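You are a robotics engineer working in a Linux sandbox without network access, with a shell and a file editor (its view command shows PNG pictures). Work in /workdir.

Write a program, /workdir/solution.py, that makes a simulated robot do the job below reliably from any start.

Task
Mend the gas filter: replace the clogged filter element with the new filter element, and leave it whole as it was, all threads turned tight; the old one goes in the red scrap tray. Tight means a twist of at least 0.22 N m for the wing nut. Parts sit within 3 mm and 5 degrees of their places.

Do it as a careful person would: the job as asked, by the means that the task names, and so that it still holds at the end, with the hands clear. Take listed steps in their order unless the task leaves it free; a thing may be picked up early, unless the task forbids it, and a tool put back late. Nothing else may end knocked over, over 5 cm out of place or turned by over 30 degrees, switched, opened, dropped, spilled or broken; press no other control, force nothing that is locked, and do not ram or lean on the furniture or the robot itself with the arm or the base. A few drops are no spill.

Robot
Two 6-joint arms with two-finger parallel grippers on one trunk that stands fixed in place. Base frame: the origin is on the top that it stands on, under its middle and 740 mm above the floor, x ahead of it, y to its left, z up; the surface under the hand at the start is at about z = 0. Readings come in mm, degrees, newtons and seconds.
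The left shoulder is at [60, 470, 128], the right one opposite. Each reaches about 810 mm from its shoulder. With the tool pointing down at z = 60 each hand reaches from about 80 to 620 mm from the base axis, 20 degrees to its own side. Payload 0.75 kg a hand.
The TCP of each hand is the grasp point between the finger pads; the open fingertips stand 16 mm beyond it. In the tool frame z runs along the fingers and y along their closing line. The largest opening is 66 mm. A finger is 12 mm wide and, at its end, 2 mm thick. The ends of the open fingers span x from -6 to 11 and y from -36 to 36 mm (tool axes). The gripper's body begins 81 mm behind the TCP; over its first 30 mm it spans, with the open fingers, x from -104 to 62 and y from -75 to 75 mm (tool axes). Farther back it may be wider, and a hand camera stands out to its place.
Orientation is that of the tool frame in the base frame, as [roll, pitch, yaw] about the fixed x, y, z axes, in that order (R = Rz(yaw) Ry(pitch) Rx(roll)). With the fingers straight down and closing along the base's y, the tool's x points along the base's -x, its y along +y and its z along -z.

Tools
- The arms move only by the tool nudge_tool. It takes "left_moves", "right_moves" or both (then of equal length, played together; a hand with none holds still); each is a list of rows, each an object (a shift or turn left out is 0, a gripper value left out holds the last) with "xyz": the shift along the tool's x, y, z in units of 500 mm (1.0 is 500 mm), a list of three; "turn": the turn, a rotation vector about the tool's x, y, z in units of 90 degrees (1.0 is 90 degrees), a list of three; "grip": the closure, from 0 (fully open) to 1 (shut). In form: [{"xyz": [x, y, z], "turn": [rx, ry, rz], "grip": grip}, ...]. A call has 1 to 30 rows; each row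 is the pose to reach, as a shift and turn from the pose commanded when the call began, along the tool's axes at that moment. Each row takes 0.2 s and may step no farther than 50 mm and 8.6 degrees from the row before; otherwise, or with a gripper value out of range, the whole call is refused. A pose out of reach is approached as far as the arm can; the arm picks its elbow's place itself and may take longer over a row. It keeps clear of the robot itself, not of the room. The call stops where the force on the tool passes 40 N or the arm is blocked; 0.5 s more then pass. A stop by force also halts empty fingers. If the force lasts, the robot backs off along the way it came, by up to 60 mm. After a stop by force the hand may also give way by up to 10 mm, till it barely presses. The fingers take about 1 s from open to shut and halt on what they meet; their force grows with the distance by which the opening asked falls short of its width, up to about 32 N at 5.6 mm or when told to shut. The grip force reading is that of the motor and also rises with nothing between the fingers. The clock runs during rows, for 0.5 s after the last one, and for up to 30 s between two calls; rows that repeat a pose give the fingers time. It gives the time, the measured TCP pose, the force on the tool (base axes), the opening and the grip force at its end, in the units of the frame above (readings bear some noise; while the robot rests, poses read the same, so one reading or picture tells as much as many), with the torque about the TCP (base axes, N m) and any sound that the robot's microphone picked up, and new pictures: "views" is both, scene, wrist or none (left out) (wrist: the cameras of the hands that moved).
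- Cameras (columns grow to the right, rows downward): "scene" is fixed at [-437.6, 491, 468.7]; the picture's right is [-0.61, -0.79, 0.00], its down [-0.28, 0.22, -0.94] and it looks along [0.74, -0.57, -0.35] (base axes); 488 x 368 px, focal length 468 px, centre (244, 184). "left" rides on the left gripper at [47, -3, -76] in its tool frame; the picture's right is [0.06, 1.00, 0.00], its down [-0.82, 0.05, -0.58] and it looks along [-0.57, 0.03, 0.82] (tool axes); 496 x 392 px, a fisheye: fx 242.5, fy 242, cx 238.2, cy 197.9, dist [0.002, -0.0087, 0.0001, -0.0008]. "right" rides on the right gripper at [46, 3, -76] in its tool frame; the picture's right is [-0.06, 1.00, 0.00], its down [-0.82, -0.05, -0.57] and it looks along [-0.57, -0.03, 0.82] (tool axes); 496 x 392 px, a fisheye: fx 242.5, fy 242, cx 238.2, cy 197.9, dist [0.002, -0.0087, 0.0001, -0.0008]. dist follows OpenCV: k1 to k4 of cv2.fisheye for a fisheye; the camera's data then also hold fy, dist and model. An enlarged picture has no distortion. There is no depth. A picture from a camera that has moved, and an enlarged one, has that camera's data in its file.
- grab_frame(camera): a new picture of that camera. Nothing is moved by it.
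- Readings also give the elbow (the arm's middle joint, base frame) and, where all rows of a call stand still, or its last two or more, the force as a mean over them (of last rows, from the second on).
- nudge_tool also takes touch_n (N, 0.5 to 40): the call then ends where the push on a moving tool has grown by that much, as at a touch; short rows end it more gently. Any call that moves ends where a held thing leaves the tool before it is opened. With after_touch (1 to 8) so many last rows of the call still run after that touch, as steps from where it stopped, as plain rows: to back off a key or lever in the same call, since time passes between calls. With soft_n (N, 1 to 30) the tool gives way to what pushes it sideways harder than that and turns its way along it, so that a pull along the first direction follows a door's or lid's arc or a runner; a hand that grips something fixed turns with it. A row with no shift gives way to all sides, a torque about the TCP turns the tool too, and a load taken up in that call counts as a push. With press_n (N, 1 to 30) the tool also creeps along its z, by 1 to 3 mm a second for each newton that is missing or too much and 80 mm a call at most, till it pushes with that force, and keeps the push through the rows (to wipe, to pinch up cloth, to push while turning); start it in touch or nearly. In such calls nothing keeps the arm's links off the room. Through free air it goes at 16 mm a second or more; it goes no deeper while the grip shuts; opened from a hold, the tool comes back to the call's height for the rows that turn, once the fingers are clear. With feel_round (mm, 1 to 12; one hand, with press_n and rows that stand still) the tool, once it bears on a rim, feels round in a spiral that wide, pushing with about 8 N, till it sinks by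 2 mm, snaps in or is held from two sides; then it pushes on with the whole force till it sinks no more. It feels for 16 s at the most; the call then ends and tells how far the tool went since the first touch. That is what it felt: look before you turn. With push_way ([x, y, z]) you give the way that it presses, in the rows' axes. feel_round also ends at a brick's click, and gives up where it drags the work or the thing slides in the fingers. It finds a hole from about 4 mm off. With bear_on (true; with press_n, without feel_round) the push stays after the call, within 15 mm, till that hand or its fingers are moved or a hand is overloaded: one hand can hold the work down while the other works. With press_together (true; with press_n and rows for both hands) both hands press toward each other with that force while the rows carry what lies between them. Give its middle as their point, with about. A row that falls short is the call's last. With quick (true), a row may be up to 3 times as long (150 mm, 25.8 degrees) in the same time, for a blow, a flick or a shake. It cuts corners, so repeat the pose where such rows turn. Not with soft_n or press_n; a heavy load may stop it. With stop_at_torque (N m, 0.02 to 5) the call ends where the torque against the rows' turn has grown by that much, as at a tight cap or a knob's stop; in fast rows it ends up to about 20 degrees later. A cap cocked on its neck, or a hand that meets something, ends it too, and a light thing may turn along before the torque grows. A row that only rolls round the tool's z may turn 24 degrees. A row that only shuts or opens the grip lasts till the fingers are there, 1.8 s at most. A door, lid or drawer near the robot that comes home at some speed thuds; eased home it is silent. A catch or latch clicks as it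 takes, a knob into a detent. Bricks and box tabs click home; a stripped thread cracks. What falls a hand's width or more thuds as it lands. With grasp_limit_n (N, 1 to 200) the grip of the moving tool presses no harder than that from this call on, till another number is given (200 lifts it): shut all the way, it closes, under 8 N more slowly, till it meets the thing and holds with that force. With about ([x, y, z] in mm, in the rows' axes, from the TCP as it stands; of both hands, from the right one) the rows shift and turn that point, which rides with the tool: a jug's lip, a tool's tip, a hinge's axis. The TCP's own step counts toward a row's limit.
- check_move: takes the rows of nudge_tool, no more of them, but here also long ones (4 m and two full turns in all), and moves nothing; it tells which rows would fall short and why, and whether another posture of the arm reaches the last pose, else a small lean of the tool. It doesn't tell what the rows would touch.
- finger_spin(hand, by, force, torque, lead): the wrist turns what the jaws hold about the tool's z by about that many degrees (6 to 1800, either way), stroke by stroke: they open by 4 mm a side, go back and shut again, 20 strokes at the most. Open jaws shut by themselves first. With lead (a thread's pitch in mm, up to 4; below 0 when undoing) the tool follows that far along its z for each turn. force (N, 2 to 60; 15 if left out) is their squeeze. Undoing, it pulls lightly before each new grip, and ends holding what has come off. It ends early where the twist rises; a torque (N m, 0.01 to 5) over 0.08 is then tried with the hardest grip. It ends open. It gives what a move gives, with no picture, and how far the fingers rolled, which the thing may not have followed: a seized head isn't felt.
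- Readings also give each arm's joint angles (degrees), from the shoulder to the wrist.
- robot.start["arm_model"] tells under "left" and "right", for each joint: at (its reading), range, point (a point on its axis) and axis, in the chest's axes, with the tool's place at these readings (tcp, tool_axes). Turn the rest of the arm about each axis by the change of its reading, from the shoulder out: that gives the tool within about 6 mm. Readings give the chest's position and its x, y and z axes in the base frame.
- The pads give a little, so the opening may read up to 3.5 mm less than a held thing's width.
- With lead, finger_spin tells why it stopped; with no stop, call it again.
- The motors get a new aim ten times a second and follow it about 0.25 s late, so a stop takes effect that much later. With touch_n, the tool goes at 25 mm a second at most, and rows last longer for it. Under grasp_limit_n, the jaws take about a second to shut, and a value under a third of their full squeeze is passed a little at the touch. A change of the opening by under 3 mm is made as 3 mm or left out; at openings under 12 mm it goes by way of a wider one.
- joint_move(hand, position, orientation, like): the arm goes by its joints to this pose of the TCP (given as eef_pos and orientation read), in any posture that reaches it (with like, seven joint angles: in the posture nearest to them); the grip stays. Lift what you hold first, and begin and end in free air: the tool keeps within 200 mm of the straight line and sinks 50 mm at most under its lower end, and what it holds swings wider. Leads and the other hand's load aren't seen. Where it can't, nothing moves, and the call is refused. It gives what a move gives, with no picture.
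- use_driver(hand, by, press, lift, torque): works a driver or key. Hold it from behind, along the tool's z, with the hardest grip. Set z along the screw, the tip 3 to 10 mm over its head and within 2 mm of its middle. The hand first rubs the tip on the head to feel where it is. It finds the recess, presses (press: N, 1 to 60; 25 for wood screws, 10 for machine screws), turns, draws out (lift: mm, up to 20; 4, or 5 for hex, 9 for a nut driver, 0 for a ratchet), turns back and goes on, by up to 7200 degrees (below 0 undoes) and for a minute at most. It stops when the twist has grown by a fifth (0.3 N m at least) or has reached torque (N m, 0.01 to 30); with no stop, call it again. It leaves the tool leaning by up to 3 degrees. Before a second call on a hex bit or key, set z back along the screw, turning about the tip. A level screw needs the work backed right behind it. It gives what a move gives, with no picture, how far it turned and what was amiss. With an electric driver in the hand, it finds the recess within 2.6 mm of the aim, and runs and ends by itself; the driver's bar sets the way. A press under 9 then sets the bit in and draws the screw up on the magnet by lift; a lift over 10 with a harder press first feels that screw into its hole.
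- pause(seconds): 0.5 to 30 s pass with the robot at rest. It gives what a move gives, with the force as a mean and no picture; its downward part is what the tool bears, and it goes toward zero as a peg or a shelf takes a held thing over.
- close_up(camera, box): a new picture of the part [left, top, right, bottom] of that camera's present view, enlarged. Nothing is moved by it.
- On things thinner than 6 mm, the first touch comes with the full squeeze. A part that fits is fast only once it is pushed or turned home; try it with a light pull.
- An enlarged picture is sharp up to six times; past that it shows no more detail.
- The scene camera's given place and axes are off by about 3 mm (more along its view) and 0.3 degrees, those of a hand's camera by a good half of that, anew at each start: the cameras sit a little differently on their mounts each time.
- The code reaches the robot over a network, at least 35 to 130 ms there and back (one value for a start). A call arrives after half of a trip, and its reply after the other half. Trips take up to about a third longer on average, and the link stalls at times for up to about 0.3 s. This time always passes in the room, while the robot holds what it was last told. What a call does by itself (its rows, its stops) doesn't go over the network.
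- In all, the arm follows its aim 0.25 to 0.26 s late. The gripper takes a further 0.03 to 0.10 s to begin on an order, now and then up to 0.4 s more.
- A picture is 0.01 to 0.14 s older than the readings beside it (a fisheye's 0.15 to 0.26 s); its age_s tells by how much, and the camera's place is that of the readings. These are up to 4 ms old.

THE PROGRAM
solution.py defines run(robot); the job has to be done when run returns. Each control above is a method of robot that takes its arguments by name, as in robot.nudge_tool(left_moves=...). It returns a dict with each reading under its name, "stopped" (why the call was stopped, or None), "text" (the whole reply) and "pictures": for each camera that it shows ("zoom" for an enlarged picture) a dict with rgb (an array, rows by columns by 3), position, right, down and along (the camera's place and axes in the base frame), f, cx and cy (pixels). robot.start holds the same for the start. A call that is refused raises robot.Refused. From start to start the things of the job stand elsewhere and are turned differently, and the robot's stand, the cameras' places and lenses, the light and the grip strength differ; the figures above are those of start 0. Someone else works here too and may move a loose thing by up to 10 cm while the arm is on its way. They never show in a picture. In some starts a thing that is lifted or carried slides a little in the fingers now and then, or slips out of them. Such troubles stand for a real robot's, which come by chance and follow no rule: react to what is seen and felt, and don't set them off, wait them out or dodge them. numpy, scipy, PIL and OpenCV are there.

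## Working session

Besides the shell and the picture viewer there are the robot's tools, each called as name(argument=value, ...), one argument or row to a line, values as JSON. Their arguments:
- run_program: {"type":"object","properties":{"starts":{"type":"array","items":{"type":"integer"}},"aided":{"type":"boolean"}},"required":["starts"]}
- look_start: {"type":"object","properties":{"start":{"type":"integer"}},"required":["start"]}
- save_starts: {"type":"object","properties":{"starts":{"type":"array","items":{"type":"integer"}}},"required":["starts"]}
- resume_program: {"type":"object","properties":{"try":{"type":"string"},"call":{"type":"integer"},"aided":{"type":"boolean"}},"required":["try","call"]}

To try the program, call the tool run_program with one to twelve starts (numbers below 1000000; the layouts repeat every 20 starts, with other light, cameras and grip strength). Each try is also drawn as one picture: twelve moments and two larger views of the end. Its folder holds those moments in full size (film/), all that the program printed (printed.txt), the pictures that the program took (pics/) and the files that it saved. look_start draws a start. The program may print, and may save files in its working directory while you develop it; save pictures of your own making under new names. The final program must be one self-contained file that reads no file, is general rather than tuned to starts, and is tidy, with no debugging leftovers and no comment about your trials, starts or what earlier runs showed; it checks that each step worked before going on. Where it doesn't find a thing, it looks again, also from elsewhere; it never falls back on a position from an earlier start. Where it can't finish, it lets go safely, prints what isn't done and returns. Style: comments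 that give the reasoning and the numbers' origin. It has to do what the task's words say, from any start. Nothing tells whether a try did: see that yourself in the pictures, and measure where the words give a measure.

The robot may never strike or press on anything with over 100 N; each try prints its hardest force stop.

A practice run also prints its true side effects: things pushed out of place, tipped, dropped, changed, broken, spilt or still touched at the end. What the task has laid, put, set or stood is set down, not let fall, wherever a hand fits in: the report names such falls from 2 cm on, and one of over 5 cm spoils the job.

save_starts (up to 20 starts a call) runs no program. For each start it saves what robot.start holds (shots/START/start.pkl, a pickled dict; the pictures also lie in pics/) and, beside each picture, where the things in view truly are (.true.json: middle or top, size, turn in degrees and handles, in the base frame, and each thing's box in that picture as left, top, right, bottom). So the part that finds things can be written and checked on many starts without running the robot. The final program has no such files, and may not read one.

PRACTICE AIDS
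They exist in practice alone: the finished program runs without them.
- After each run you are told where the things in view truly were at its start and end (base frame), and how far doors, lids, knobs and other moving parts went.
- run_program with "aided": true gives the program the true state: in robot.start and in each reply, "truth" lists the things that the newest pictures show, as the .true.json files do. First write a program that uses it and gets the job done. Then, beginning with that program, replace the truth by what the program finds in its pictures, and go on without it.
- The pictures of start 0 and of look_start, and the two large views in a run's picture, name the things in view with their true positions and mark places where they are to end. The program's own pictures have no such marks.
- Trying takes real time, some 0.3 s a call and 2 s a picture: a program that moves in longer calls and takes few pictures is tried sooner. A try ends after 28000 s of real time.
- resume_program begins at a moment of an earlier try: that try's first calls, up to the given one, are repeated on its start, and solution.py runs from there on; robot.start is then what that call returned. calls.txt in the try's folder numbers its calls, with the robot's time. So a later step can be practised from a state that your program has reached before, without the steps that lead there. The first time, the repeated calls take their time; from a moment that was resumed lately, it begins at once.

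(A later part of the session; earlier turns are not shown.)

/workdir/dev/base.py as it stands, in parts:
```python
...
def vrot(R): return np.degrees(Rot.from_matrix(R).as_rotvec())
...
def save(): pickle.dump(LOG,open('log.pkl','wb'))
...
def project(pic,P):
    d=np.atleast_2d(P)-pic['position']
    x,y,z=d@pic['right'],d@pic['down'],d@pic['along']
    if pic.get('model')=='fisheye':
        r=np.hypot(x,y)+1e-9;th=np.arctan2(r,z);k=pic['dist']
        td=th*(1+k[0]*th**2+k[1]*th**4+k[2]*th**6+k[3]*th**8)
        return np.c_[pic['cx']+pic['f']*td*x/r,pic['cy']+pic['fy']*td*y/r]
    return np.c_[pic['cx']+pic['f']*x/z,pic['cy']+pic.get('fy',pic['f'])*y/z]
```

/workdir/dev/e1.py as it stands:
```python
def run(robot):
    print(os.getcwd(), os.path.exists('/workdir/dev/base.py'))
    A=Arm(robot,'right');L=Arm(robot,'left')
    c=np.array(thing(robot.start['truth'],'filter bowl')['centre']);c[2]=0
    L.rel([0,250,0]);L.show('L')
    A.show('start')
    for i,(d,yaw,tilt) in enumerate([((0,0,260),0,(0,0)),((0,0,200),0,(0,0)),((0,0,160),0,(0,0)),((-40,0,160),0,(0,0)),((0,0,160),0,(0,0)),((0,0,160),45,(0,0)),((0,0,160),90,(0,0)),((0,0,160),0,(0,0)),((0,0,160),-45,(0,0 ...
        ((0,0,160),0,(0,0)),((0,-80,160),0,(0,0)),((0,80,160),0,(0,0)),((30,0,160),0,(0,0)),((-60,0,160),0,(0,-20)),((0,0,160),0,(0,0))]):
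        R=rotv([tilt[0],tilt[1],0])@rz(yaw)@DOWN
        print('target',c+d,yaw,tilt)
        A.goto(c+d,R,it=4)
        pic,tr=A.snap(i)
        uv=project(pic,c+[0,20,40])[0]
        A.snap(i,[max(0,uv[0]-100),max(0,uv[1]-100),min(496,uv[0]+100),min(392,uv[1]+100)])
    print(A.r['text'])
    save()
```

View /tmp/a.png

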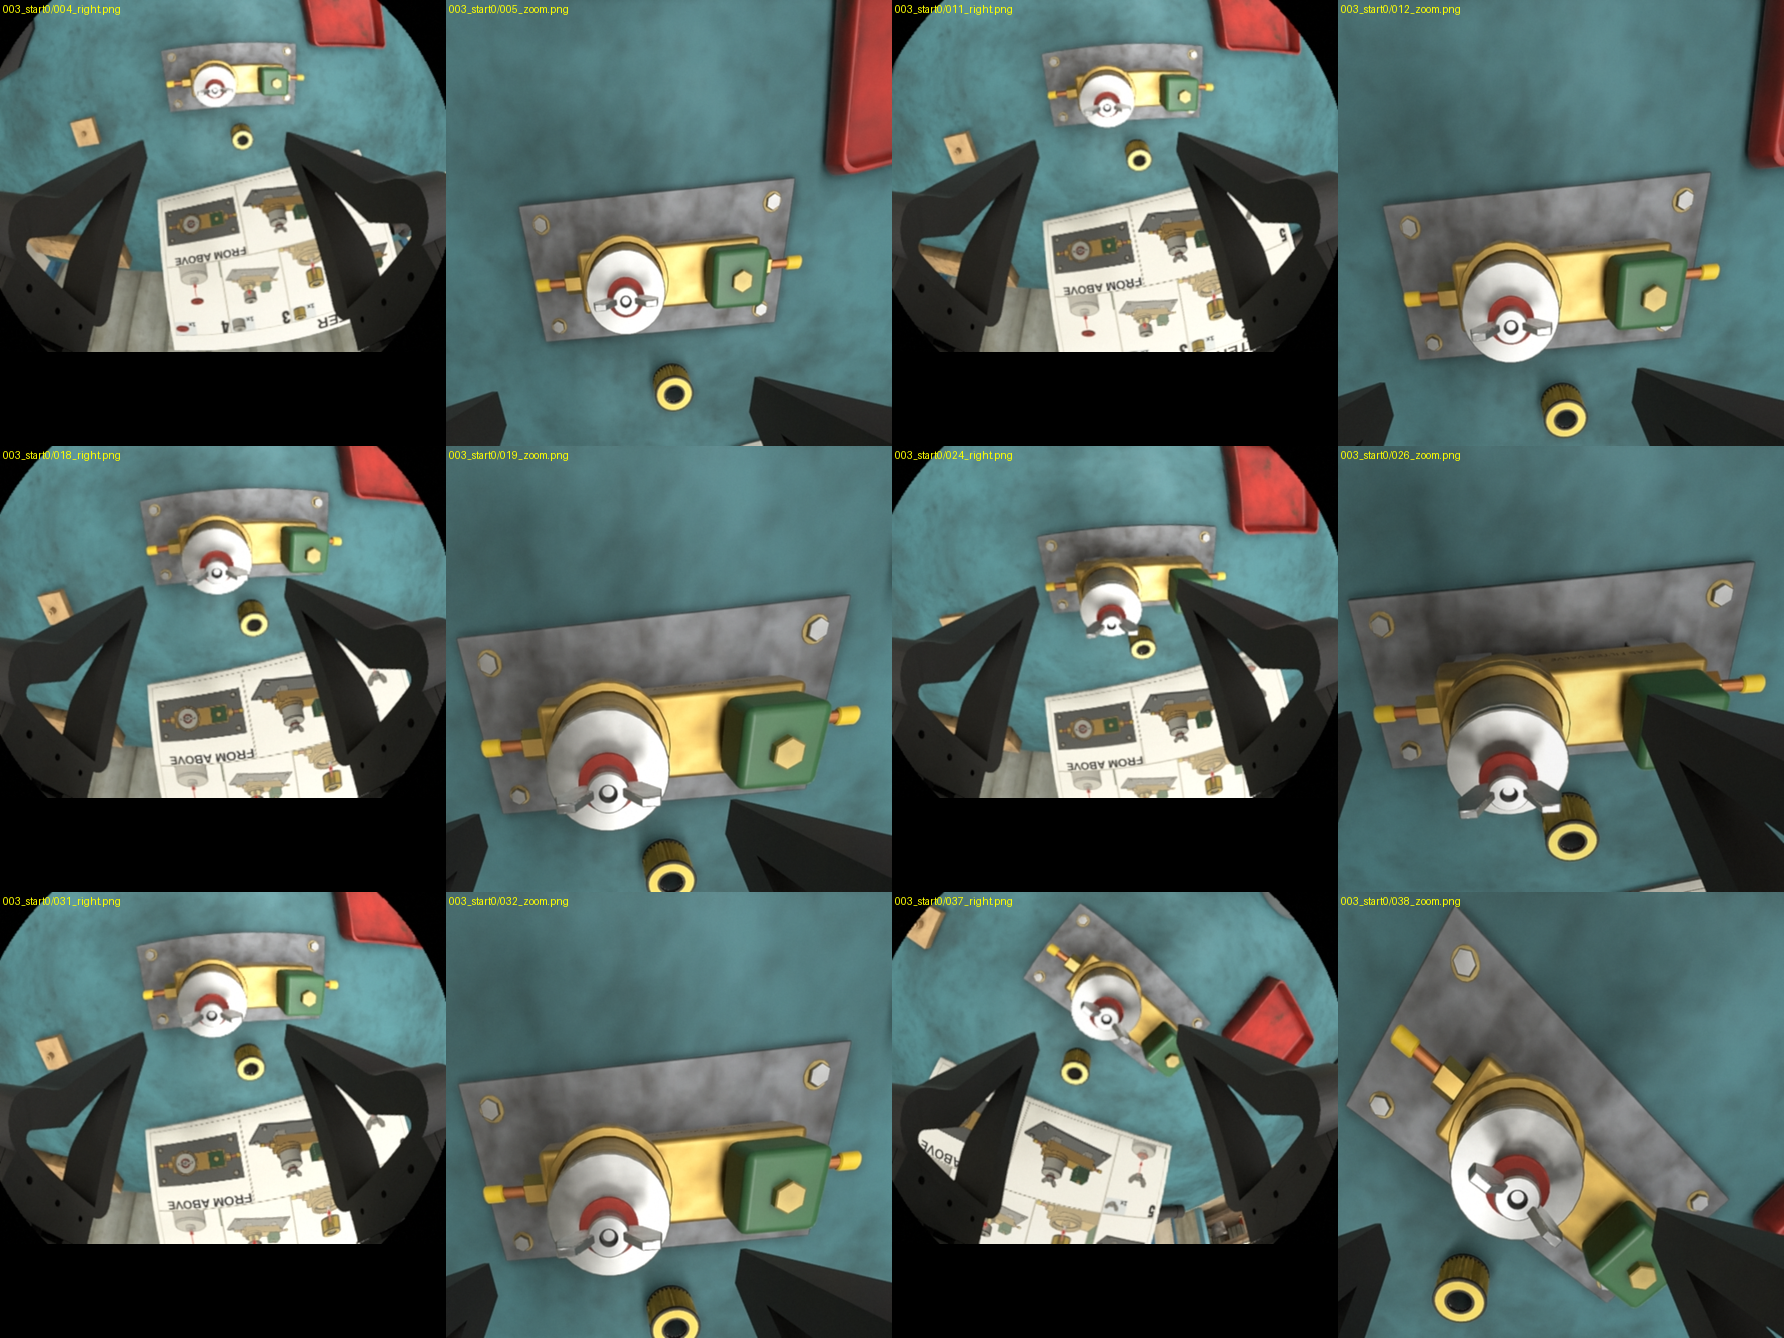

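```bash
cd /workdir; cat > dev/tools.py <<'EOF'
import json,numpy as np,cv2,pickle,sys
from PIL import Image
sys.path.insert(0,'/workdir/dev')
from base import *
def loadpic(f):
    f=f.replace('.png','')
    d=json.load(open(f+'.json'))
    for k in('position','right','down','along','dist'):
        if k in d:d[k]=np.array(d[k],float)
    d['rgb']=np.array(Image.open(f+'.png').convert('RGB'))
    return d
def ray(pic,uv):
    uv=np.atleast_2d(np.array(uv,float))
    x=(uv[:,0]-pic['cx'])/pic['f'];y=(uv[:,1]-pic['cy'])/pic.get('fy',pic['f'])
    if pic.get('model')=='fisheye':
        td=np.hypot(x,y)+1e-9;th=td.copy();k=pic['dist']
        for _ in range(6): th=td/(1+k[0]*th**2+k[1]*th**4+k[2]*th**6+k[3]*th**8)
        x,y,z=x/td*np.sin(th),y/td*np.sin(th),np.cos(th)
    else: z=np.ones_like(x)
    d=x[:,None]*pic['right']+y[:,None]*pic['down']+z[:,None]*pic['along']
    return d/np.linalg.norm(d,axis=1)[:,None]
def onz(pic,uv,z):
    d=ray(pic,uv);return pic['position']+d*((z-pic['position'][2])/d[:,2])[:,None]
def grid(rgb,out,scale=2,step=50):
    im=cv2.resize(rgb,None,fx=scale,fy=scale,interpolation=cv2.INTER_CUBIC).copy()
    for x in range(0,rgb.shape[1],step):
        cv2.line(im,(x*scale,0),(x*scale,8),(255,255,0));cv2.putText(im,str(x),(x*scale,20),0,0.4,(255,255,0))
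    for y in range(0,rgb.shape[0],step):
        cv2.line(im,(0,y*scale),(8,y*scale),(255,255,0));cv2.putText(im,str(y),(10,y*scale),0,0.4,(255,255,0))
    Image.fromarray(im).save(out)
EOF
python3 - <<'EOF'
import sys;sys.path.insert(0,'dev')
from tools import *
p=loadpic('runs/002_start0/pics/006_zoom')
c=np.array([270,-60,0])
o=np.array([976,368])
for n,uv,z in [('corner',(987,660),4),('corner',(1386,620),4),('corner',(1092,728),4),('bolt',(1020,651),9),('bolt',(1099,707),9),('bolt',(1352,611),9),('hex',(1117,524),90),('nut',(1228,442),112),('cap',(1313,548),33),('cap',(1038,640),33)]:
    print(n,onz(p,np.array(uv)-o,z)-c)
L=pickle.load(open('runs/003_start0/log.pkl','rb'))
for e in L[:6]:print({k:v for k,v in e['pic'].items() if k!='rgb'})
p=L[5]['pic']
grid(p['rgb'],'/tmp/a.png')
o=np.array([446,446])
for n,uv,z in [('corner',(458,638),4),('corner',(850,596),4),('corner',(504,813),4),('corner',(805,787),4),('bolt',(489,664),9),('bolt',(817,629),9),('bolt',(520,796),9),('hex',(789,752),90),('nut',(608,793),112),('cap',(491,748),33),('cap',(850,714),33)]:
    print(n,onz(p,(np.array(uv)-o)/0.9,z)-c)
EOF
```

```text
corner [[ 54.44 122.79   4.  ]]
corner [[-40.94 -79.31   4.  ]]
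corner [[-39.25 117.71   4.  ]]
bolt [[ 44.25 108.13   9.  ]]
bolt [[-31.32 108.02   9.  ]]
bolt [[-28.32 -64.87   9.  ]]
hex [[-0.45 73.87 90.  ]]
nut [[ 11.78  -7.61 112.  ]]
cap [[  9.84 -67.97  33.  ]]
cap [[  9.62 117.57  33.  ]]
{'position': array([223.8, -56.1, 336.6]), 'right': array([ 0.06,  1.  , -0.  ]), 'down': array([ 0.82, -0.04,  0.57]), 'along': array([ 0.57, -0.04, -0.82]), 'f': 242.5, 'cx': 238.2, 'cy': 197.9, 'fy': 242.0, 'dist': array([ 0.  , -0.01,  0.  , -0.  ]), 'model': 'fisheye', 'age_s': 0.197}
{'position': array([223.8, -56.1, 336.6]), 'right': array([ 0.06,  1.  , -0.  ]), 'down': array([ 0.82, -0.04,  0.58]), 'along': array([ 0.57, -0.04, -0.82]), 'f': 415.0, 'cx': 198.3, 'cy': 510.7, 'age_s': 0.203}
{'position': array([222.7, -57.6, 278.4]), 'right': array([0.06, 1.  , 0.  ]), 'down': array([ 0.82, -0.05,  0.57]), 'along': array([ 0.57, -0.03, -0.82]), 'f': 242.5, 'cx': 238.2, 'cy': 197.9, 'fy': 242.0, 'dist': array([ 0.  , -0.01,  0.  , -0.  ]), 'model': 'fisheye', 'age_s': 0.193}
{'position': array([222.7, -57.6, 278.4]), 'right': array([0.06, 1.  , 0.  ]), 'down': array([ 0.82, -0.05,  0.57]), 'along': array([ 0.57, -0.03, -0.82]), 'f': 407.3, 'cx': 190.4, 'cy': 499.1, 'age_s': 0.173}
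{'position': array([223.5, -57. , 234.2]), 'right': array([ 0.06,  1.  , -0.01]), 'down': array([ 0.82, -0.05,  0.57]), 'along': array([ 0.57, -0.04, -0.82]), 'f': 242.5, 'cx': 238.2, 'cy': 197.9, 'fy': 242.0, 'dist': array([ 0.  , -0.01,  0.  , -0.  ]), 'model': 'fisheye', 'age_s': 0.173}
{'position': array([223.5, -57. , 234.2]), 'right': array([ 0.06,  1.  , -0.01]), 'down': array([ 0.82, -0.05,  0.57]), 'along': array([ 0.57, -0.04, -0.82]), 'f': 406.0, 'cx': 174.7, 'cy': 482.6, 'age_s': 0.186}
corner [[-45.52 -75.73   4.  ]]
corner [[-50.56 123.73   4.  ]]
corner [[ 54.46 -73.19   4.  ]]
corner [[ 47.77 126.36   4.  ]]
bolt [[-33.15 -60.83   9.  ]]
bolt [[-38.03 108.79   9.  ]]
bolt [[ 41.07 -58.54   9.  ]]
hex [[-1.99 70.63 90.  ]]
nut [[  1.73   0.6  112.  ]]
cap [[  3.96 -62.35  33.  ]]
cap [[ -1.73 123.79  33.  ]]
```

```bash
cd /workdir; cat > dev/kin.py <<'EOF'
import numpy as np
from scipy.spatial.transform import Rotation as Rot
J=[0,1,3,4,5,6]
class Kin:
    def __init__(s,start,side):
        m=start['arm_model'][side]
        s.at=np.array(m['at'])[J];s.pt=np.array(m['point'])[J]+[0,0,128];s.ax=np.array(m['axis'])[J]
        s.ax/=np.linalg.norm(s.ax,axis=1)[:,None]
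        s.tcp=np.array(m['tcp'])+[0,0,128];u,_,v=np.linalg.svd(np.array(m['tool_axes']).T);s.R0=u@v
    def fk(s,q):
        R=np.eye(3);t=np.zeros(3);ax=[];pt=[]
        for a,p,d in zip(s.ax,s.pt,np.radians(q-s.at)):
            ax.append(R@a);pt.append(R@p+t)
            Q=Rot.from_rotvec(a*d).as_matrix();t=t+R@(p-Q@p);R=R@Q
        p=R@s.tcp+t;ax=np.array(ax)
        Jm=np.vstack([np.cross(ax,p-np.array(pt)).T*np.pi/180,ax.T])
        return p,R@s.R0,Jm
    def ik(s,p,R,q):
        q=np.array(q,float)
        for _ in range(20):
            a,B,Jm=s.fk(q);e=np.r_[p-a,np.degrees(Rot.from_matrix(R@B.T).as_rotvec())]
            q+=np.linalg.solve(Jm,e)
            if np.abs(e).max()<1e-4:break
        return q
EOF
python3 - <<'EOF'
import sys;sys.path.insert(0,'dev')
from tools import *;from kin import *
st=pickle.load(open('shots/0/start.pkl','rb'))
K=Kin(st,'right')
L=pickle.load(open('runs/003_start0/log.pkl','rb'))
for e in L[::2]:
    p,R,_=K.fk(e['q'][J]);pic=e['pic']
    C=np.c_[pic['right'],pic['down'],pic['along']]
    print(p-e['p'],vrot(R@e['R'].T),K.ik(e['p'],e['R'],e['q'][J])-e['q'][J],e['R'].T@(pic['position']-e['p']),vrot(e['R'].T@C))
EOF
```

```text
[ 0.06  0.12 -0.17] [-0.02 -0.04  0.03] [-0.02 -0.03  0.01  0.05  0.02  0.02] [ 46.59   3.51 -76.41] [-26.81 -28.56  90.14]
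[ 0.07 -0.02 -0.26] [-0.01  0.03  0.07] [ 0.02 -0.02 -0.02 -0.03  0.02  0.09] [ 46.23   3.11 -76.51] [-26.82 -28.53  90.15]
[-0.01 -0.11 -0.1 ] [-0.09 -0.01 -0.03] [-0.01 -0.04  0.04  0.05 -0.08 -0.05] [ 46.34   3.49 -76.55] [-26.78 -28.59  90.21]
[ 0.26  0.05 -0.5 ] [-0.05  0.09  0.05] [ 0.05 -0.1   0.05 -0.06 -0.04  0.11] [ 46.3   3.6 -76.2] [-26.77 -28.55  90.14]
[-0.4   0.17  0.42] [ 0.05 -0.06  0.05] [-0.07  0.06 -0.02  0.03  0.02 -0.02] [ 46.54   3.52 -76.32] [-26.82 -28.62  90.19]
[ 0.17  0.03 -0.26] [-0.06  0.01 -0.04] [ 0.01 -0.07  0.05  0.01 -0.04 -0.03] [ 45.9    3.24 -76.7 ] [-26.83 -28.52  90.23]
[-0.58  0.12 -0.2 ] [-0.08  0.    0.07] [-0.08 -0.02 -0.01  0.03 -0.04 -0.02] [ 45.83   3.   -76.72] [-26.83 -28.47  90.18]
[-0.39 -0.23  0.21] [-0.03  0.02  0.06] [-0.03  0.06 -0.05 -0.   -0.05  0.03] [ 46.34   3.22 -76.35] [-26.79 -28.55  90.16]
[-0.17  0.    0.42] [0.02 0.02 0.06] [-0.01  0.03  0.03 -0.02 -0.05  0.05] [ 46.61   3.19 -76.59] [-26.83 -28.63  90.16]
[ 0.02 -0.25 -0.32] [-0.12  0.02 -0.06] [-0.   -0.05  0.01  0.04 -0.08 -0.07] [ 47.26   2.78 -76.3 ] [-26.99 -28.61  90.19]
[ 0.32  0.12 -0.04] [ 0.06 -0.01  0.04] [ 0.04 -0.01  0.02 -0.02  0.05  0.08] [ 46.18   3.64 -76.28] [-26.86 -28.63  90.26]
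[0.24 0.1  0.34] [ 0.07 -0.05 -0.04] [ 0.02  0.03  0.03  0.01  0.03 -0.03] [ 46.57   3.55 -76.48] [-26.8  -28.54  90.2 ]
[ 0.36 -0.09 -0.16] [-0.07  0.01 -0.04] [ 0.03 -0.1   0.14  0.01 -0.11 -0.01] [ 46.13   3.48 -76.74] [-26.8  -28.54  90.23]
[-0.36 -0.13 -0.1 ] [-0.01 -0.01  0.05] [-0.03  0.06 -0.11  0.01  0.05  0.02] [ 46.54   3.36 -76.35] [-26.84 -28.54  90.22]
[0.01 0.17 0.61] [ 0.09 -0.05  0.07] [-0.01  0.07  0.01  0.03  0.04  0.04] [ 46.13   3.48 -76.72] [-26.83 -28.51  90.18]
[ 0.36 -0.12 -0.32] [ 0.03  0.09 -0.04] [ 0.09 -0.03 -0.02 -0.1   0.03  0.06] [ 46.49   3.48 -76.32] [-26.81 -28.48  90.2 ]
```

```bash
cd /workdir; python3 - <<'EOF'
import sys;sys.path.insert(0,'dev')
from tools import *
for s in range(20):
    out=[]
    for c in('right','left','scene'):
        p=loadpic(f'shots/{s}/pics/000_{c}');im=p['rgb'].astype(float)
        r,g,b=im.transpose(2,0,1);m=(np.minimum(g,b)-r>0.12*(g+b)/2)&(g>35)
        med=np.median(im[m],0);out.append(f"{c} {med} {m.mean():.2f}")
        if c=='right': out.append(f"f {p['f']} {p['cx']} {p['cy']}")
    print(s,*out)
L=pickle.load(open('runs/003_start0/log.pkl','rb'))
for e in L[:12]:
    im=e['pic']['rgb'].astype(float);r,g,b=im.transpose(2,0,1);m=(np.minimum(g,b)-r>0.12*(g+b)/2)&(g>35);print(np.median(im[m],0),end=' ')
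im=L[5]['pic']['rgb'];print(im[215:235,100]);print(im[200,10:30])
EOF
```

```text
0 right [ 84. 128. 130.] 0.39 f 242.5 238.2 197.9 left [ 81. 123. 126.] 0.35 scene [ 94. 140. 140.] 0.32
1 right [ 66. 108. 113.] 0.31 f 242.5 238.2 197.9 left [ 81. 117. 115.] 0.30 scene [69. 99. 97.] 0.26
2 right [ 86. 130. 130.] 0.37 f 242.5 238.2 197.9 left [62. 93. 98.] 0.25 scene [ 79. 115. 115.] 0.29
3 right [58. 86. 84.] 0.38 f 242.5 238.2 197.9 left [69. 99. 98.] 0.32 scene [63. 88. 85.] 0.15
4 right [60. 90. 87.] 0.37 f 242.5 238.2 197.9 left [56. 83. 84.] 0.28 scene [59. 88. 91.] 0.31
5 right [62. 94. 93.] 0.37 f 242.5 238.2 197.9 left [ 86. 125. 127.] 0.29 scene [54. 83. 84.] 0.26
6 right [63. 97. 97.] 0.35 f 242.5 238.2 197.9 left [ 73. 110. 112.] 0.33 scene [56. 87. 87.] 0.23
7 right [ 70. 108. 109.] 0.35 f 242.5 238.2 197.9 left [58. 84. 87.] 0.24 scene [ 72. 104. 107.] 0.25
8 right [ 71. 104. 102.] 0.37 f 242.5 238.2 197.9 left [ 73. 110. 113.] 0.38 scene [ 59.  94. 100.] 0.31
9 right [61. 91. 91.] 0.34 f 242.5 238.2 197.9 left [ 68. 109. 116.] 0.32 scene [62. 93. 96.] 0.38
10 right [ 65. 102. 107.] 0.40 f 242.5 238.2 197.9 left [ 60.  96. 103.] 0.30 scene [58. 90. 96.] 0.25
11 right [ 67. 100. 101.] 0.35 f 242.5 238.2 197.9 left [ 77. 115. 118.] 0.37 scene [51. 80. 82.] 0.22
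12 right [ 62.  98. 102.] 0.33 f 242.5 238.2 197.9 left [61. 92. 96.] 0.28 scene [56. 89. 93.] 0.24
13 right [ 76. 114. 114.] 0.33 f 242.5 238.2 197.9 left [ 78. 118. 122.] 0.36 scene [ 63.  98. 102.] 0.26
14 right [ 73. 102.  97.] 0.41 f 242.5 238.2 197.9 left [ 81. 114. 111.] 0.37 scene [58. 85. 86.] 0.30
15 right [ 60.  93. 104.] 0.38 f 242.5 238.2 197.9 left [ 65. 100. 112.] 0.27 scene [50. 78. 86.] 0.28
16 right [ 69. 101. 103.] 0.37 f 242.5 238.2 197.9 left [ 77. 110. 109.] 0.35 scene [55. 83. 85.] 0.23
17 right [ 61.  98. 104.] 0.33 f 242.5 238.2 197.9 left [ 81. 112. 115.] 0.28 scene [67. 97. 97.] 0.27
18 right [63. 98. 97.] 0.35 f 242.5 238.2 197.9 left [ 75. 108. 105.] 0.35 scene [51. 79. 80.] 0.27
19 right [ 80. 115. 116.] 0.42 f 242.5 238.2 197.9 left [ 79. 113. 114.] 0.28 scene [65. 90. 88.] 0.32
[ 88. 133. 136.] [ 80. 118. 120.] [ 89. 135. 138.] [ 78. 115. 116.] [ 88. 134. 137.] [ 80. 117. 119.] [ 90. 138. 141.] [ 71. 107. 108.] [ 91. 138. 140.] [ 80. 117. 119.] [ 89. 134. 136.] [ 75. 109. 111.] [[85 85 82]
 [86 85 82]
 [86 85 83]
 [85 84 82]
 [86 85 82]
 [86 85 82]
 [85 84 83]
 [85 84 83]
 [87 86 84]
 [85 84 83]
 [84 82 81]
 [81 81 78]
 [79 79 76]
 [80 77 75]
 [78 76 73]
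 [77 76 73]
 [78 78 74]
 [78 77 74]
 [79 78 75]
 [78 78 75]]
[[ 66  99 100]
 [ 67 100 100]
 [ 68 100 100]
 [ 68 100 101]
 [ 66  99 100]
 [ 66  99 100]
 [ 66  98 100]
 [ 66  97  99]
 [ 65  97  98]
 [ 65  96  98]
 [ 66  97  98]
 [ 66  97  98]
 [ 65  97  98]
 [ 63  96  96]
 [ 62  94  94]
 [ 64  95  96]
 [ 64  95  96]
 [ 63  93  94]
 [ 62  93  94]
 [ 61  92  93]]
```

View /tmp/a.png

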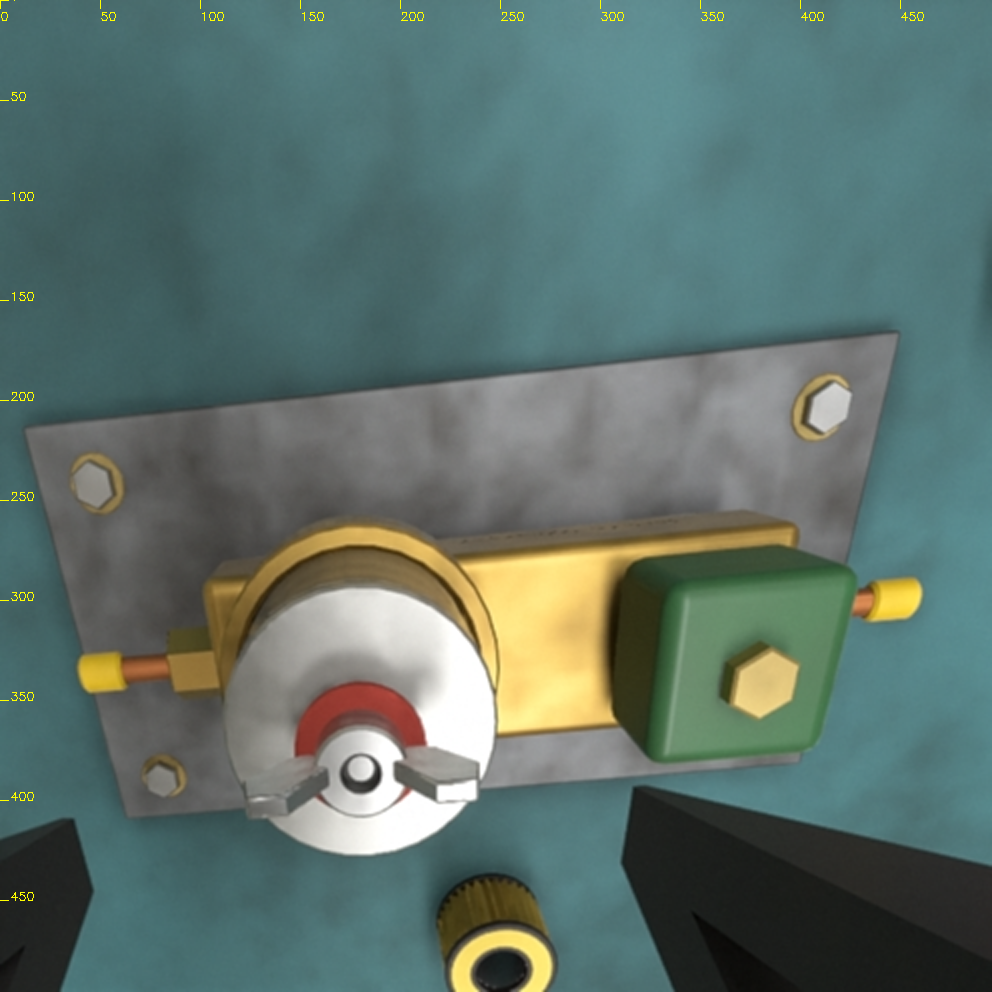

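```bash
cd /workdir; cat > dev/vis.py <<'EOF'
import numpy as np, cv2
from scipy.spatial.transform import Rotation as Rot
from scipy.ndimage import map_coordinates, uniform_filter1d
def rotv(v): return Rot.from_rotvec(np.radians(v)).as_matrix()
def vrot(R): return np.degrees(Rot.from_matrix(R).as_rotvec())
def ramp(x,a,b): return np.clip((x-a)/(b-a),0,1)
TABLE=np.array([80.,120.,122.])
def shares(c):
    r,g,b=c[...,0],c[...,1],c[...,2];m=(r+g+b)/3;s=m+10
    return r,g,b,m,s
def kind(name,c):
    r,g,b,m,s=shares(c)
    if name=='teal': return ramp((np.minimum(g,b)-r)/s,0.10,0.22)*ramp(np.abs(g-b)/s,0.25,0.15)
    if name=='yellow': return ramp((np.minimum(r,g)-b)/s,0.15,0.32)*ramp((r-g)/s,-0.1,0.0)*ramp((r-g)/s,0.65,0.5)
    if name=='green': return ramp((g-np.maximum(r,b))/s,0.08,0.2)
    if name=='red': return ramp((r-g)/s,0.35,0.6)*ramp((g-b)/s,0.35,0.2)
    if name=='grey': return ramp((c.max(-1)-c.min(-1))/s,0.25,0.12)*ramp(m,38,55)
    if name=='dark': return ramp(m,60,40)
    if name=='any': return np.ones_like(m)
    if name[0]=='-': return 1-kind(name[1:],c)
def kinds(names,c): return np.max([kind(n,c) for n in names.split()],0)
CUE=dict(teal=(-1,.5,.5),yellow=(.5,.5,-1),green=(-.5,1,-.5),red=(1,-.5,-.5),light=(1/3,1/3,1/3))
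CUE.update({'-'+k:tuple(-x for x in v) for k,v in list(CUE.items())})
class View:
    def __init__(s,pic,gain=None):
        s.pic=pic;s.pos=np.array(pic['position'],float)
        u,_,v=np.linalg.svd(np.c_[pic['right'],pic['down'],pic['along']]);s.R=u@v
        s.pos0=s.pos.copy();s.R0=s.R.copy()
        s.f=np.array([pic['f'],pic.get('fy',pic['f'])]);s.c=np.array([pic['cx'],pic['cy']])-0.5
        s.k=pic['dist'] if pic.get('model')=='fisheye' else None
        im=pic['rgb'].astype(np.float32)
        m=kind('teal',im[::3,::3])>0.5
        s.gain=TABLE/np.median(im[::3,::3][m],0) if m.mean()>0.03 else (gain if gain is not None else np.ones(3))
        s.im=(im*s.gain).astype(np.float32);s.h,s.w=im.shape[:2]
    def project(s,P):
        d=(np.atleast_2d(P)-s.pos)@s.R
        if s.k is None: return s.c+s.f*d[:,:2]/np.maximum(d[:,2:],1e-3)
        r=np.hypot(d[:,0],d[:,1])+1e-9;th=np.arctan2(r,d[:,2]);k=s.k
        return s.c+s.f*d[:,:2]*(th*(1+k[0]*th**2+k[1]*th**4+k[2]*th**6+k[3]*th**8)/r)[:,None]
    def rays(s,uv):
        x=(np.atleast_2d(uv)-s.c)/s.f
        if s.k is None: d=np.c_[x,np.ones(len(x))]
        else:
            td=np.linalg.norm(x,axis=1)+1e-9;th=td.copy();k=s.k
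            for _ in range(5): th=td/(1+k[0]*th**2+k[1]*th**4+k[2]*th**6+k[3]*th**8)
            d=np.c_[x*(np.sin(th)/td)[:,None],np.cos(th)]
        d=d@s.R.T
        return d/np.linalg.norm(d,axis=1)[:,None]
    def onz(s,uv,z):
        d=s.rays(uv);return s.pos+d*((z-s.pos[2])/d[:,2])[:,None]
    def sample(s,uv):
        sh=uv.shape[:-1];uv=uv.reshape(-1,2).astype(np.float32);n=len(uv);pad=(-n)%1000
        uv=np.r_[uv,np.zeros((pad,2),np.float32)].reshape(-1,1000,2)
        return cv2.remap(s.im,uv[...,0].copy(),uv[...,1].copy(),cv2.INTER_LINEAR,borderValue=0).reshape(-1,3)[:n].reshape(sh+(3,))
def ring(r,z,x=0,y=0,n=48,ph=0):
    a=np.arange(n)*2*np.pi/n+np.radians(ph);return np.c_[x+r*np.cos(a),y+r*np.sin(a),np.full(n,z,float)]
def cyl(r,z0,z1,x=0,y=0,n=48,ph=0,r1=None): return np.r_[ring(r,z0,x,y,n,ph),ring(r if r1 is None else r1,z1,x,y,n,ph)]
def box(x0,x1,y0,y1,z0,z1): return np.array([[x,y,z] for x in(x0,x1) for y in(y0,y1) for z in(z0,z1)],float)
def outline(view,V,step=4):
    "silhouette of the convex solid V: index pairs and shares"
    c=V.mean(0)-view.pos;c/=np.linalg.norm(c);a=np.cross(c,view.R[:,1]);a/=-np.linalg.norm(a);b=np.cross(c,a)
    d=V-view.pos;g=np.c_[d@a,d@b]/(d@c)[:,None]
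    h=cv2.convexHull((g*1000).astype(np.float32),returnPoints=False,clockwise=False)[:,0];h2=np.roll(h,-1)
    uv=view.project(V);L=np.minimum(np.linalg.norm(uv[h2]-uv[h],axis=1),1500);cum=np.r_[0,np.cumsum(L)]
    t=np.arange(step/2,cum[-1],step);k=np.searchsorted(cum,t,side='right')-1
    return h[k],h2[k],((t-cum[k])/L[k])[:,None]
def edges(view,V,inside,outside,cue,reach,step=4):
    i,j,t=outline(view,V,step)
    P=V[i]*(1-t)+V[j]*t;uv=view.project(P);T=view.project(P+(V[j]-V[i])*1e-3)-uv
    T/=np.linalg.norm(T,axis=1)[:,None]+1e-12;N=np.c_[T[:,1],-T[:,0]]
    ok=(uv>3).all(1)&(uv<[view.w-4,view.h-4]).all(1)
    i,j,t,uv,T,N=i[ok],j[ok],t[ok],uv[ok],T[ok],N[ok]
    total=len(uv)
    if not total: return i,j,t,uv,N,np.zeros(0),0
    s=np.arange(-2*(reach+4),2*(reach+4)+1)/2
    prof=np.mean([view.sample((uv+T*a)[:,None]+N[:,None]*s[:,None]) for a in(-1,0,1)],0)
    cin=uniform_filter1d(kinds(inside,prof),3,axis=1);cout=uniform_filter1d(kinds(outside,prof),3,axis=1)
    v=prof@np.array(CUE[cue]);n=len(s)
    g=(v[:,6:-10]-v[:,10:-6])+0.5*(v[:,7:-9]-v[:,9:-7])
    gate=cin[:,3:-13]*cout[:,13:-3]
    sc=g*gate*(1-0.3*(s[8:-8]/reach)**2)
    k=sc.argmax(1);r=np.arange(total)
    # climb to the gradient's own peak
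    for _ in range(3):
        kk=np.clip(k[:,None]+[-1,0,1],0,g.shape[1]-1);k=kk[r,g[r[:,None],kk].argmax(1)]
    good=(k>0)&(k<g.shape[1]-1)&(sc.max(1)>8)
    k=np.clip(k,1,g.shape[1]-2);a,b,c=g[r,k-1],g[r,k],g[r,k+1]
    off=s[8:-8][k]+0.25*np.clip((a-c)/np.minimum(a-2*b+c,-1e-6),-1,1)
    w=np.minimum(sc.max(1)/20,1)
    return i[good],j[good],t[good],(uv+N*off[:,None])[good],N[good],w[good],total
def fit(scene,x0,sigma,reaches=(20,10,5,3,3),prior=None,dbg=None):
    """scene(x) -> list of (view, V, inside, outside, cue)"""
    x=np.array(x0,float);prior=x.copy() if prior is None else np.array(prior,float);sigma=np.array(sigma,float)
    for reach in reaches:
        found=[edges(*part,reach) for part in scene(x)]
        def resid(x):
            return np.concatenate([((v.project(V[i]*(1-t)+V[j]*t)-uv)*N).sum(1) for (v,V,*_),(i,j,t,uv,N,w,n) in zip(scene(x),found)])
        w0=np.concatenate([f[5] for f in found])
        for it in range(4):
            r=resid(x)
            if it%2==0: Jm=np.array([(resid(x+1e-2*e)-r)*1e2 for e in np.eye(len(x))]).T.reshape(len(r),len(x))
            c=max(0.6,reach*0.6/(it+1));w=w0/(1+(r/c)**2)**2/max(c,1)**2
            H=Jm.T@(Jm*w[:,None])+np.diag(1/sigma**2)
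            x-=np.linalg.solve(H,Jm.T@(w*r)+(x-prior)/sigma**2)
    r=resid(x);k=np.cumsum([0]+[len(f[0]) for f in found])
    info=dict(share=[(np.abs(r[a:b])<1.2).sum()/max(f[6],1) for a,b,f in zip(k,k[1:],found)],n=[int((np.abs(r[a:b])<1.2).sum()) for a,b in zip(k,k[1:])],
      rms=np.sqrt(np.mean(r[np.abs(r)<1.2]**2)) if (np.abs(r)<1.2).any() else 9,sd=np.sqrt(np.diag(np.linalg.inv(H))),found=found,r=r,H=H)
    return x,info
def draw(parts,found=None,scale=2,view=None):
    from PIL import Image
    v0=view or parts[0][0]
    im=cv2.resize(np.clip(v0.im,0,255).astype(np.uint8),None,fx=scale,fy=scale,interpolation=cv2.INTER_CUBIC)
    for k,(v,V,*_) in enumerate(parts):
        if v.pic is not v0.pic: continue
        i,j,t=outline(v,V,3)
        for p in v.project(V[i]*(1-t)+V[j]*t):
            if np.abs(p).max()<2000: cv2.circle(im,tuple(np.round((p+.5)*scale-.5).astype(int)),0,(255,0,255),-1)
        if found:
            for p in found[k][3]: cv2.circle(im,tuple(np.round((p+.5)*scale-.5).astype(int)),0,(0,255,0),-1)
    return im
EOF
cat > dev/a1.py <<'EOF'
import sys,copy;sys.path.insert(0,'/workdir/dev')
from tools import *;from vis import *;from kin import *
L=pickle.load(open('runs/003_start0/log.pkl','rb'))
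c=np.array([270,-60,0.])
names='px py0 py1 pz bx by0 by1 br bz hy hz0 hz1 hr wr'.split()
g0=np.array([50,-75,125,4,38,-62,112,7,5,72,84,90,7,11.])
def model(g):
    px,py0,py1,pz,bx,by0,by1,br,bz,hy,hz0,hz1,hr,wr=g
    M=[(box(-px,px,py0,py1,0,pz),'grey dark','teal','-teal')]
    M+=[(cyl(br,pz,bz,x,y,24),'yellow','grey dark','yellow') for x in(-bx,bx) for y in(by0,by1)]
    M+=[(cyl(hr,hz0,hz1,0,hy,6,30),'yellow','green','red')]
    M+=[(cyl(wr,100,102.5),'red','grey','red')]
    return M
def moved(v,x,p):
    w=copy.copy(v);Q=rotv(x[3:6]);w.R=Q@v.R0;w.pos=p+x[:3]+Q@(v.pos0-p);return w
X=[];VS=[]
for e in L[1::2]:
    v=View(e['pic'])
    def scene(x):
        w=moved(v,x,e['p']);return [(w,V+c,*r) for V,*r in model(g0)]
    x,info=fit(scene,np.zeros(6),[10]*3+[5]*3,(30,20,10,5,3,3))
    print(x,info['n'],round(info['rms'],2),info['sd'])
    X.append(x);VS.append((v,e['p']))
    if len(X)==3: Image.fromarray(draw(scene(x),info['found'])).save('/tmp/a.png')
use=[0,1,2,3,5,6,8,9,11,12,13,14]
def scene(x):
    M=model(x[:len(g0)]);out=[]
    for k,u in enumerate(use):
        w=moved(VS[u][0],x[len(g0)+6*k:][:6],VS[u][1]);out+=[(w,V+c,*r) for V,*r in M]
    return out
x,info=fit(scene,np.r_[g0,np.concatenate([X[u] for u in use])],[3]*len(g0)+[10,10,10,5,5,5]*len(use),(8,5,3,3))
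print(dict(zip(names,x[:len(g0)].round(2).tolist())),info['rms'],info['sd'][:len(g0)]);print(x[len(g0):].reshape(-1,6))
Image.fromarray(draw(scene(x),info['found'],view=VS[2][0])).save('/tmp/a.png')
EOF
time python3 dev/a1.py
```

```text
[-1.19 -1.87 -2.79  0.36  0.33 -1.53] [213, 3, 2, 2, 3, 5, 27] 0.24 [0.38 0.4  0.25 0.09 0.09 0.05]
[-1.6  -1.04 -2.58  0.34  0.3  -1.56] [233, 3, 3, 2, 1, 7, 26] 0.24 [0.23 0.23 0.18 0.06 0.07 0.04]
[-1.55 -0.97 -2.41  0.33  0.28 -1.56] [238, 4, 4, 4, 0, 4, 27] 0.24 [0.14 0.14 0.13 0.05 0.05 0.03]
[-1.81 -0.87 -1.63  0.3   0.33 -1.55] [219, 2, 3, 3, 0, 0, 26] 0.24 [0.2  0.18 0.13 0.06 0.07 0.04]
[-1.58 -0.9  -1.77  0.35  0.27 -1.56] [239, 5, 5, 3, 0, 4, 27] 0.25 [0.14 0.14 0.13 0.05 0.05 0.03]
[-0.73 -1.98 -3.31  0.1   0.4  -1.51] [253, 4, 4, 3, 2, 2, 34] 0.26 [0.12 0.13 0.14 0.05 0.05 0.03]
[ 0.54 -1.85 -2.42  0.21  0.27 -1.58] [300, 4, 6, 5, 5, 6, 38] 0.26 [0.11 0.12 0.12 0.04 0.04 0.03]
[-1.68 -0.85 -2.19  0.33  0.3  -1.56] [236, 4, 4, 4, 0, 3, 27] 0.24 [0.14 0.15 0.13 0.05 0.05 0.03]
[-1.4   0.43 -2.41  0.4   0.31 -1.58] [287, 4, 6, 3, 2, 7, 34] 0.26 [0.12 0.14 0.11 0.05 0.05 0.03]
[-0.5   0.94 -1.74  0.46  0.25 -1.57] [278, 6, 6, 5, 2, 7, 39] 0.24 [0.1  0.14 0.13 0.06 0.04 0.03]
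[-1.89 -1.11 -2.56  0.32  0.4  -1.34] [238, 4, 4, 3, 0, 4, 27] 0.24 [0.14 0.14 0.13 0.05 0.05 0.03]
[-1.47 -1.09 -3.26  0.4   0.28 -1.63] [129, 3, 6, 2, 2, 1, 15] 0.27 [0.34 0.31 0.38 0.1  0.12 0.08]
[-1.83 -0.97 -2.09  0.27  0.33 -1.51] [154, 3, 2, 0, 1, 6, 25] 0.22 [0.19 0.22 0.25 0.07 0.07 0.05]
[-1.55 -0.86 -2.37  0.33  0.35 -1.53] [283, 3, 7, 4, 2, 6, 51] 0.33 [0.11 0.11 0.11 0.04 0.04 0.03]
[-0.64 -1.58 -2.8   0.88  0.32 -1.51] [207, 2, 4, 3, 0, 2, 20] 0.27 [0.28 0.29 0.14 0.08 0.1  0.06]
[-1.27 -1.   -1.67  0.33  0.29 -1.58] [239, 4, 4, 3, 0, 2, 27] 0.2 [0.13 0.13 0.13 0.05 0.05 0.03]
{'px': 50.17, 'py0': -75.16, 'py1': 125.38, 'pz': 4.17, 'bx': 37.21, 'by0': -60.24, 'by1': 110.81, 'br': 6.37, 'bz': 5.72, 'hy': 72.8, 'hz0': 80.12, 'hz1': 85.26, 'hr': 6.22, 'wr': 10.92} 0.22352832540361783 [0.15 0.23 0.4  0.31 0.1  0.19 0.35 0.04 0.38 0.27 0.35 0.32 0.09 0.04]
[[-1.42 -1.99 -1.66  0.4   0.31 -1.53]
 [-1.66 -1.03 -1.61  0.35  0.33 -1.56]
 [-1.65 -0.98 -1.62  0.35  0.3  -1.56]
 [-2.11 -0.98 -0.91  0.35  0.32 -1.54]
 [-0.81 -2.09 -2.47  0.13  0.42 -1.51]
 [ 0.48 -1.94 -1.58  0.21  0.25 -1.58]
 [-1.49  0.53 -1.58  0.41  0.32 -1.57]
 [-0.44  1.09 -0.91  0.47  0.26 -1.58]
 [-1.59 -1.45 -2.6   0.45  0.28 -1.6 ]
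 [-2.06 -0.43 -1.13  0.25  0.31 -1.51]
 [-1.47 -0.84 -1.57  0.34  0.4  -1.53]
 [-1.38 -1.38 -2.17  0.85  0.21 -1.51]]
real	0m6.715s
user	0m7.321s
sys	0m0.257s
```

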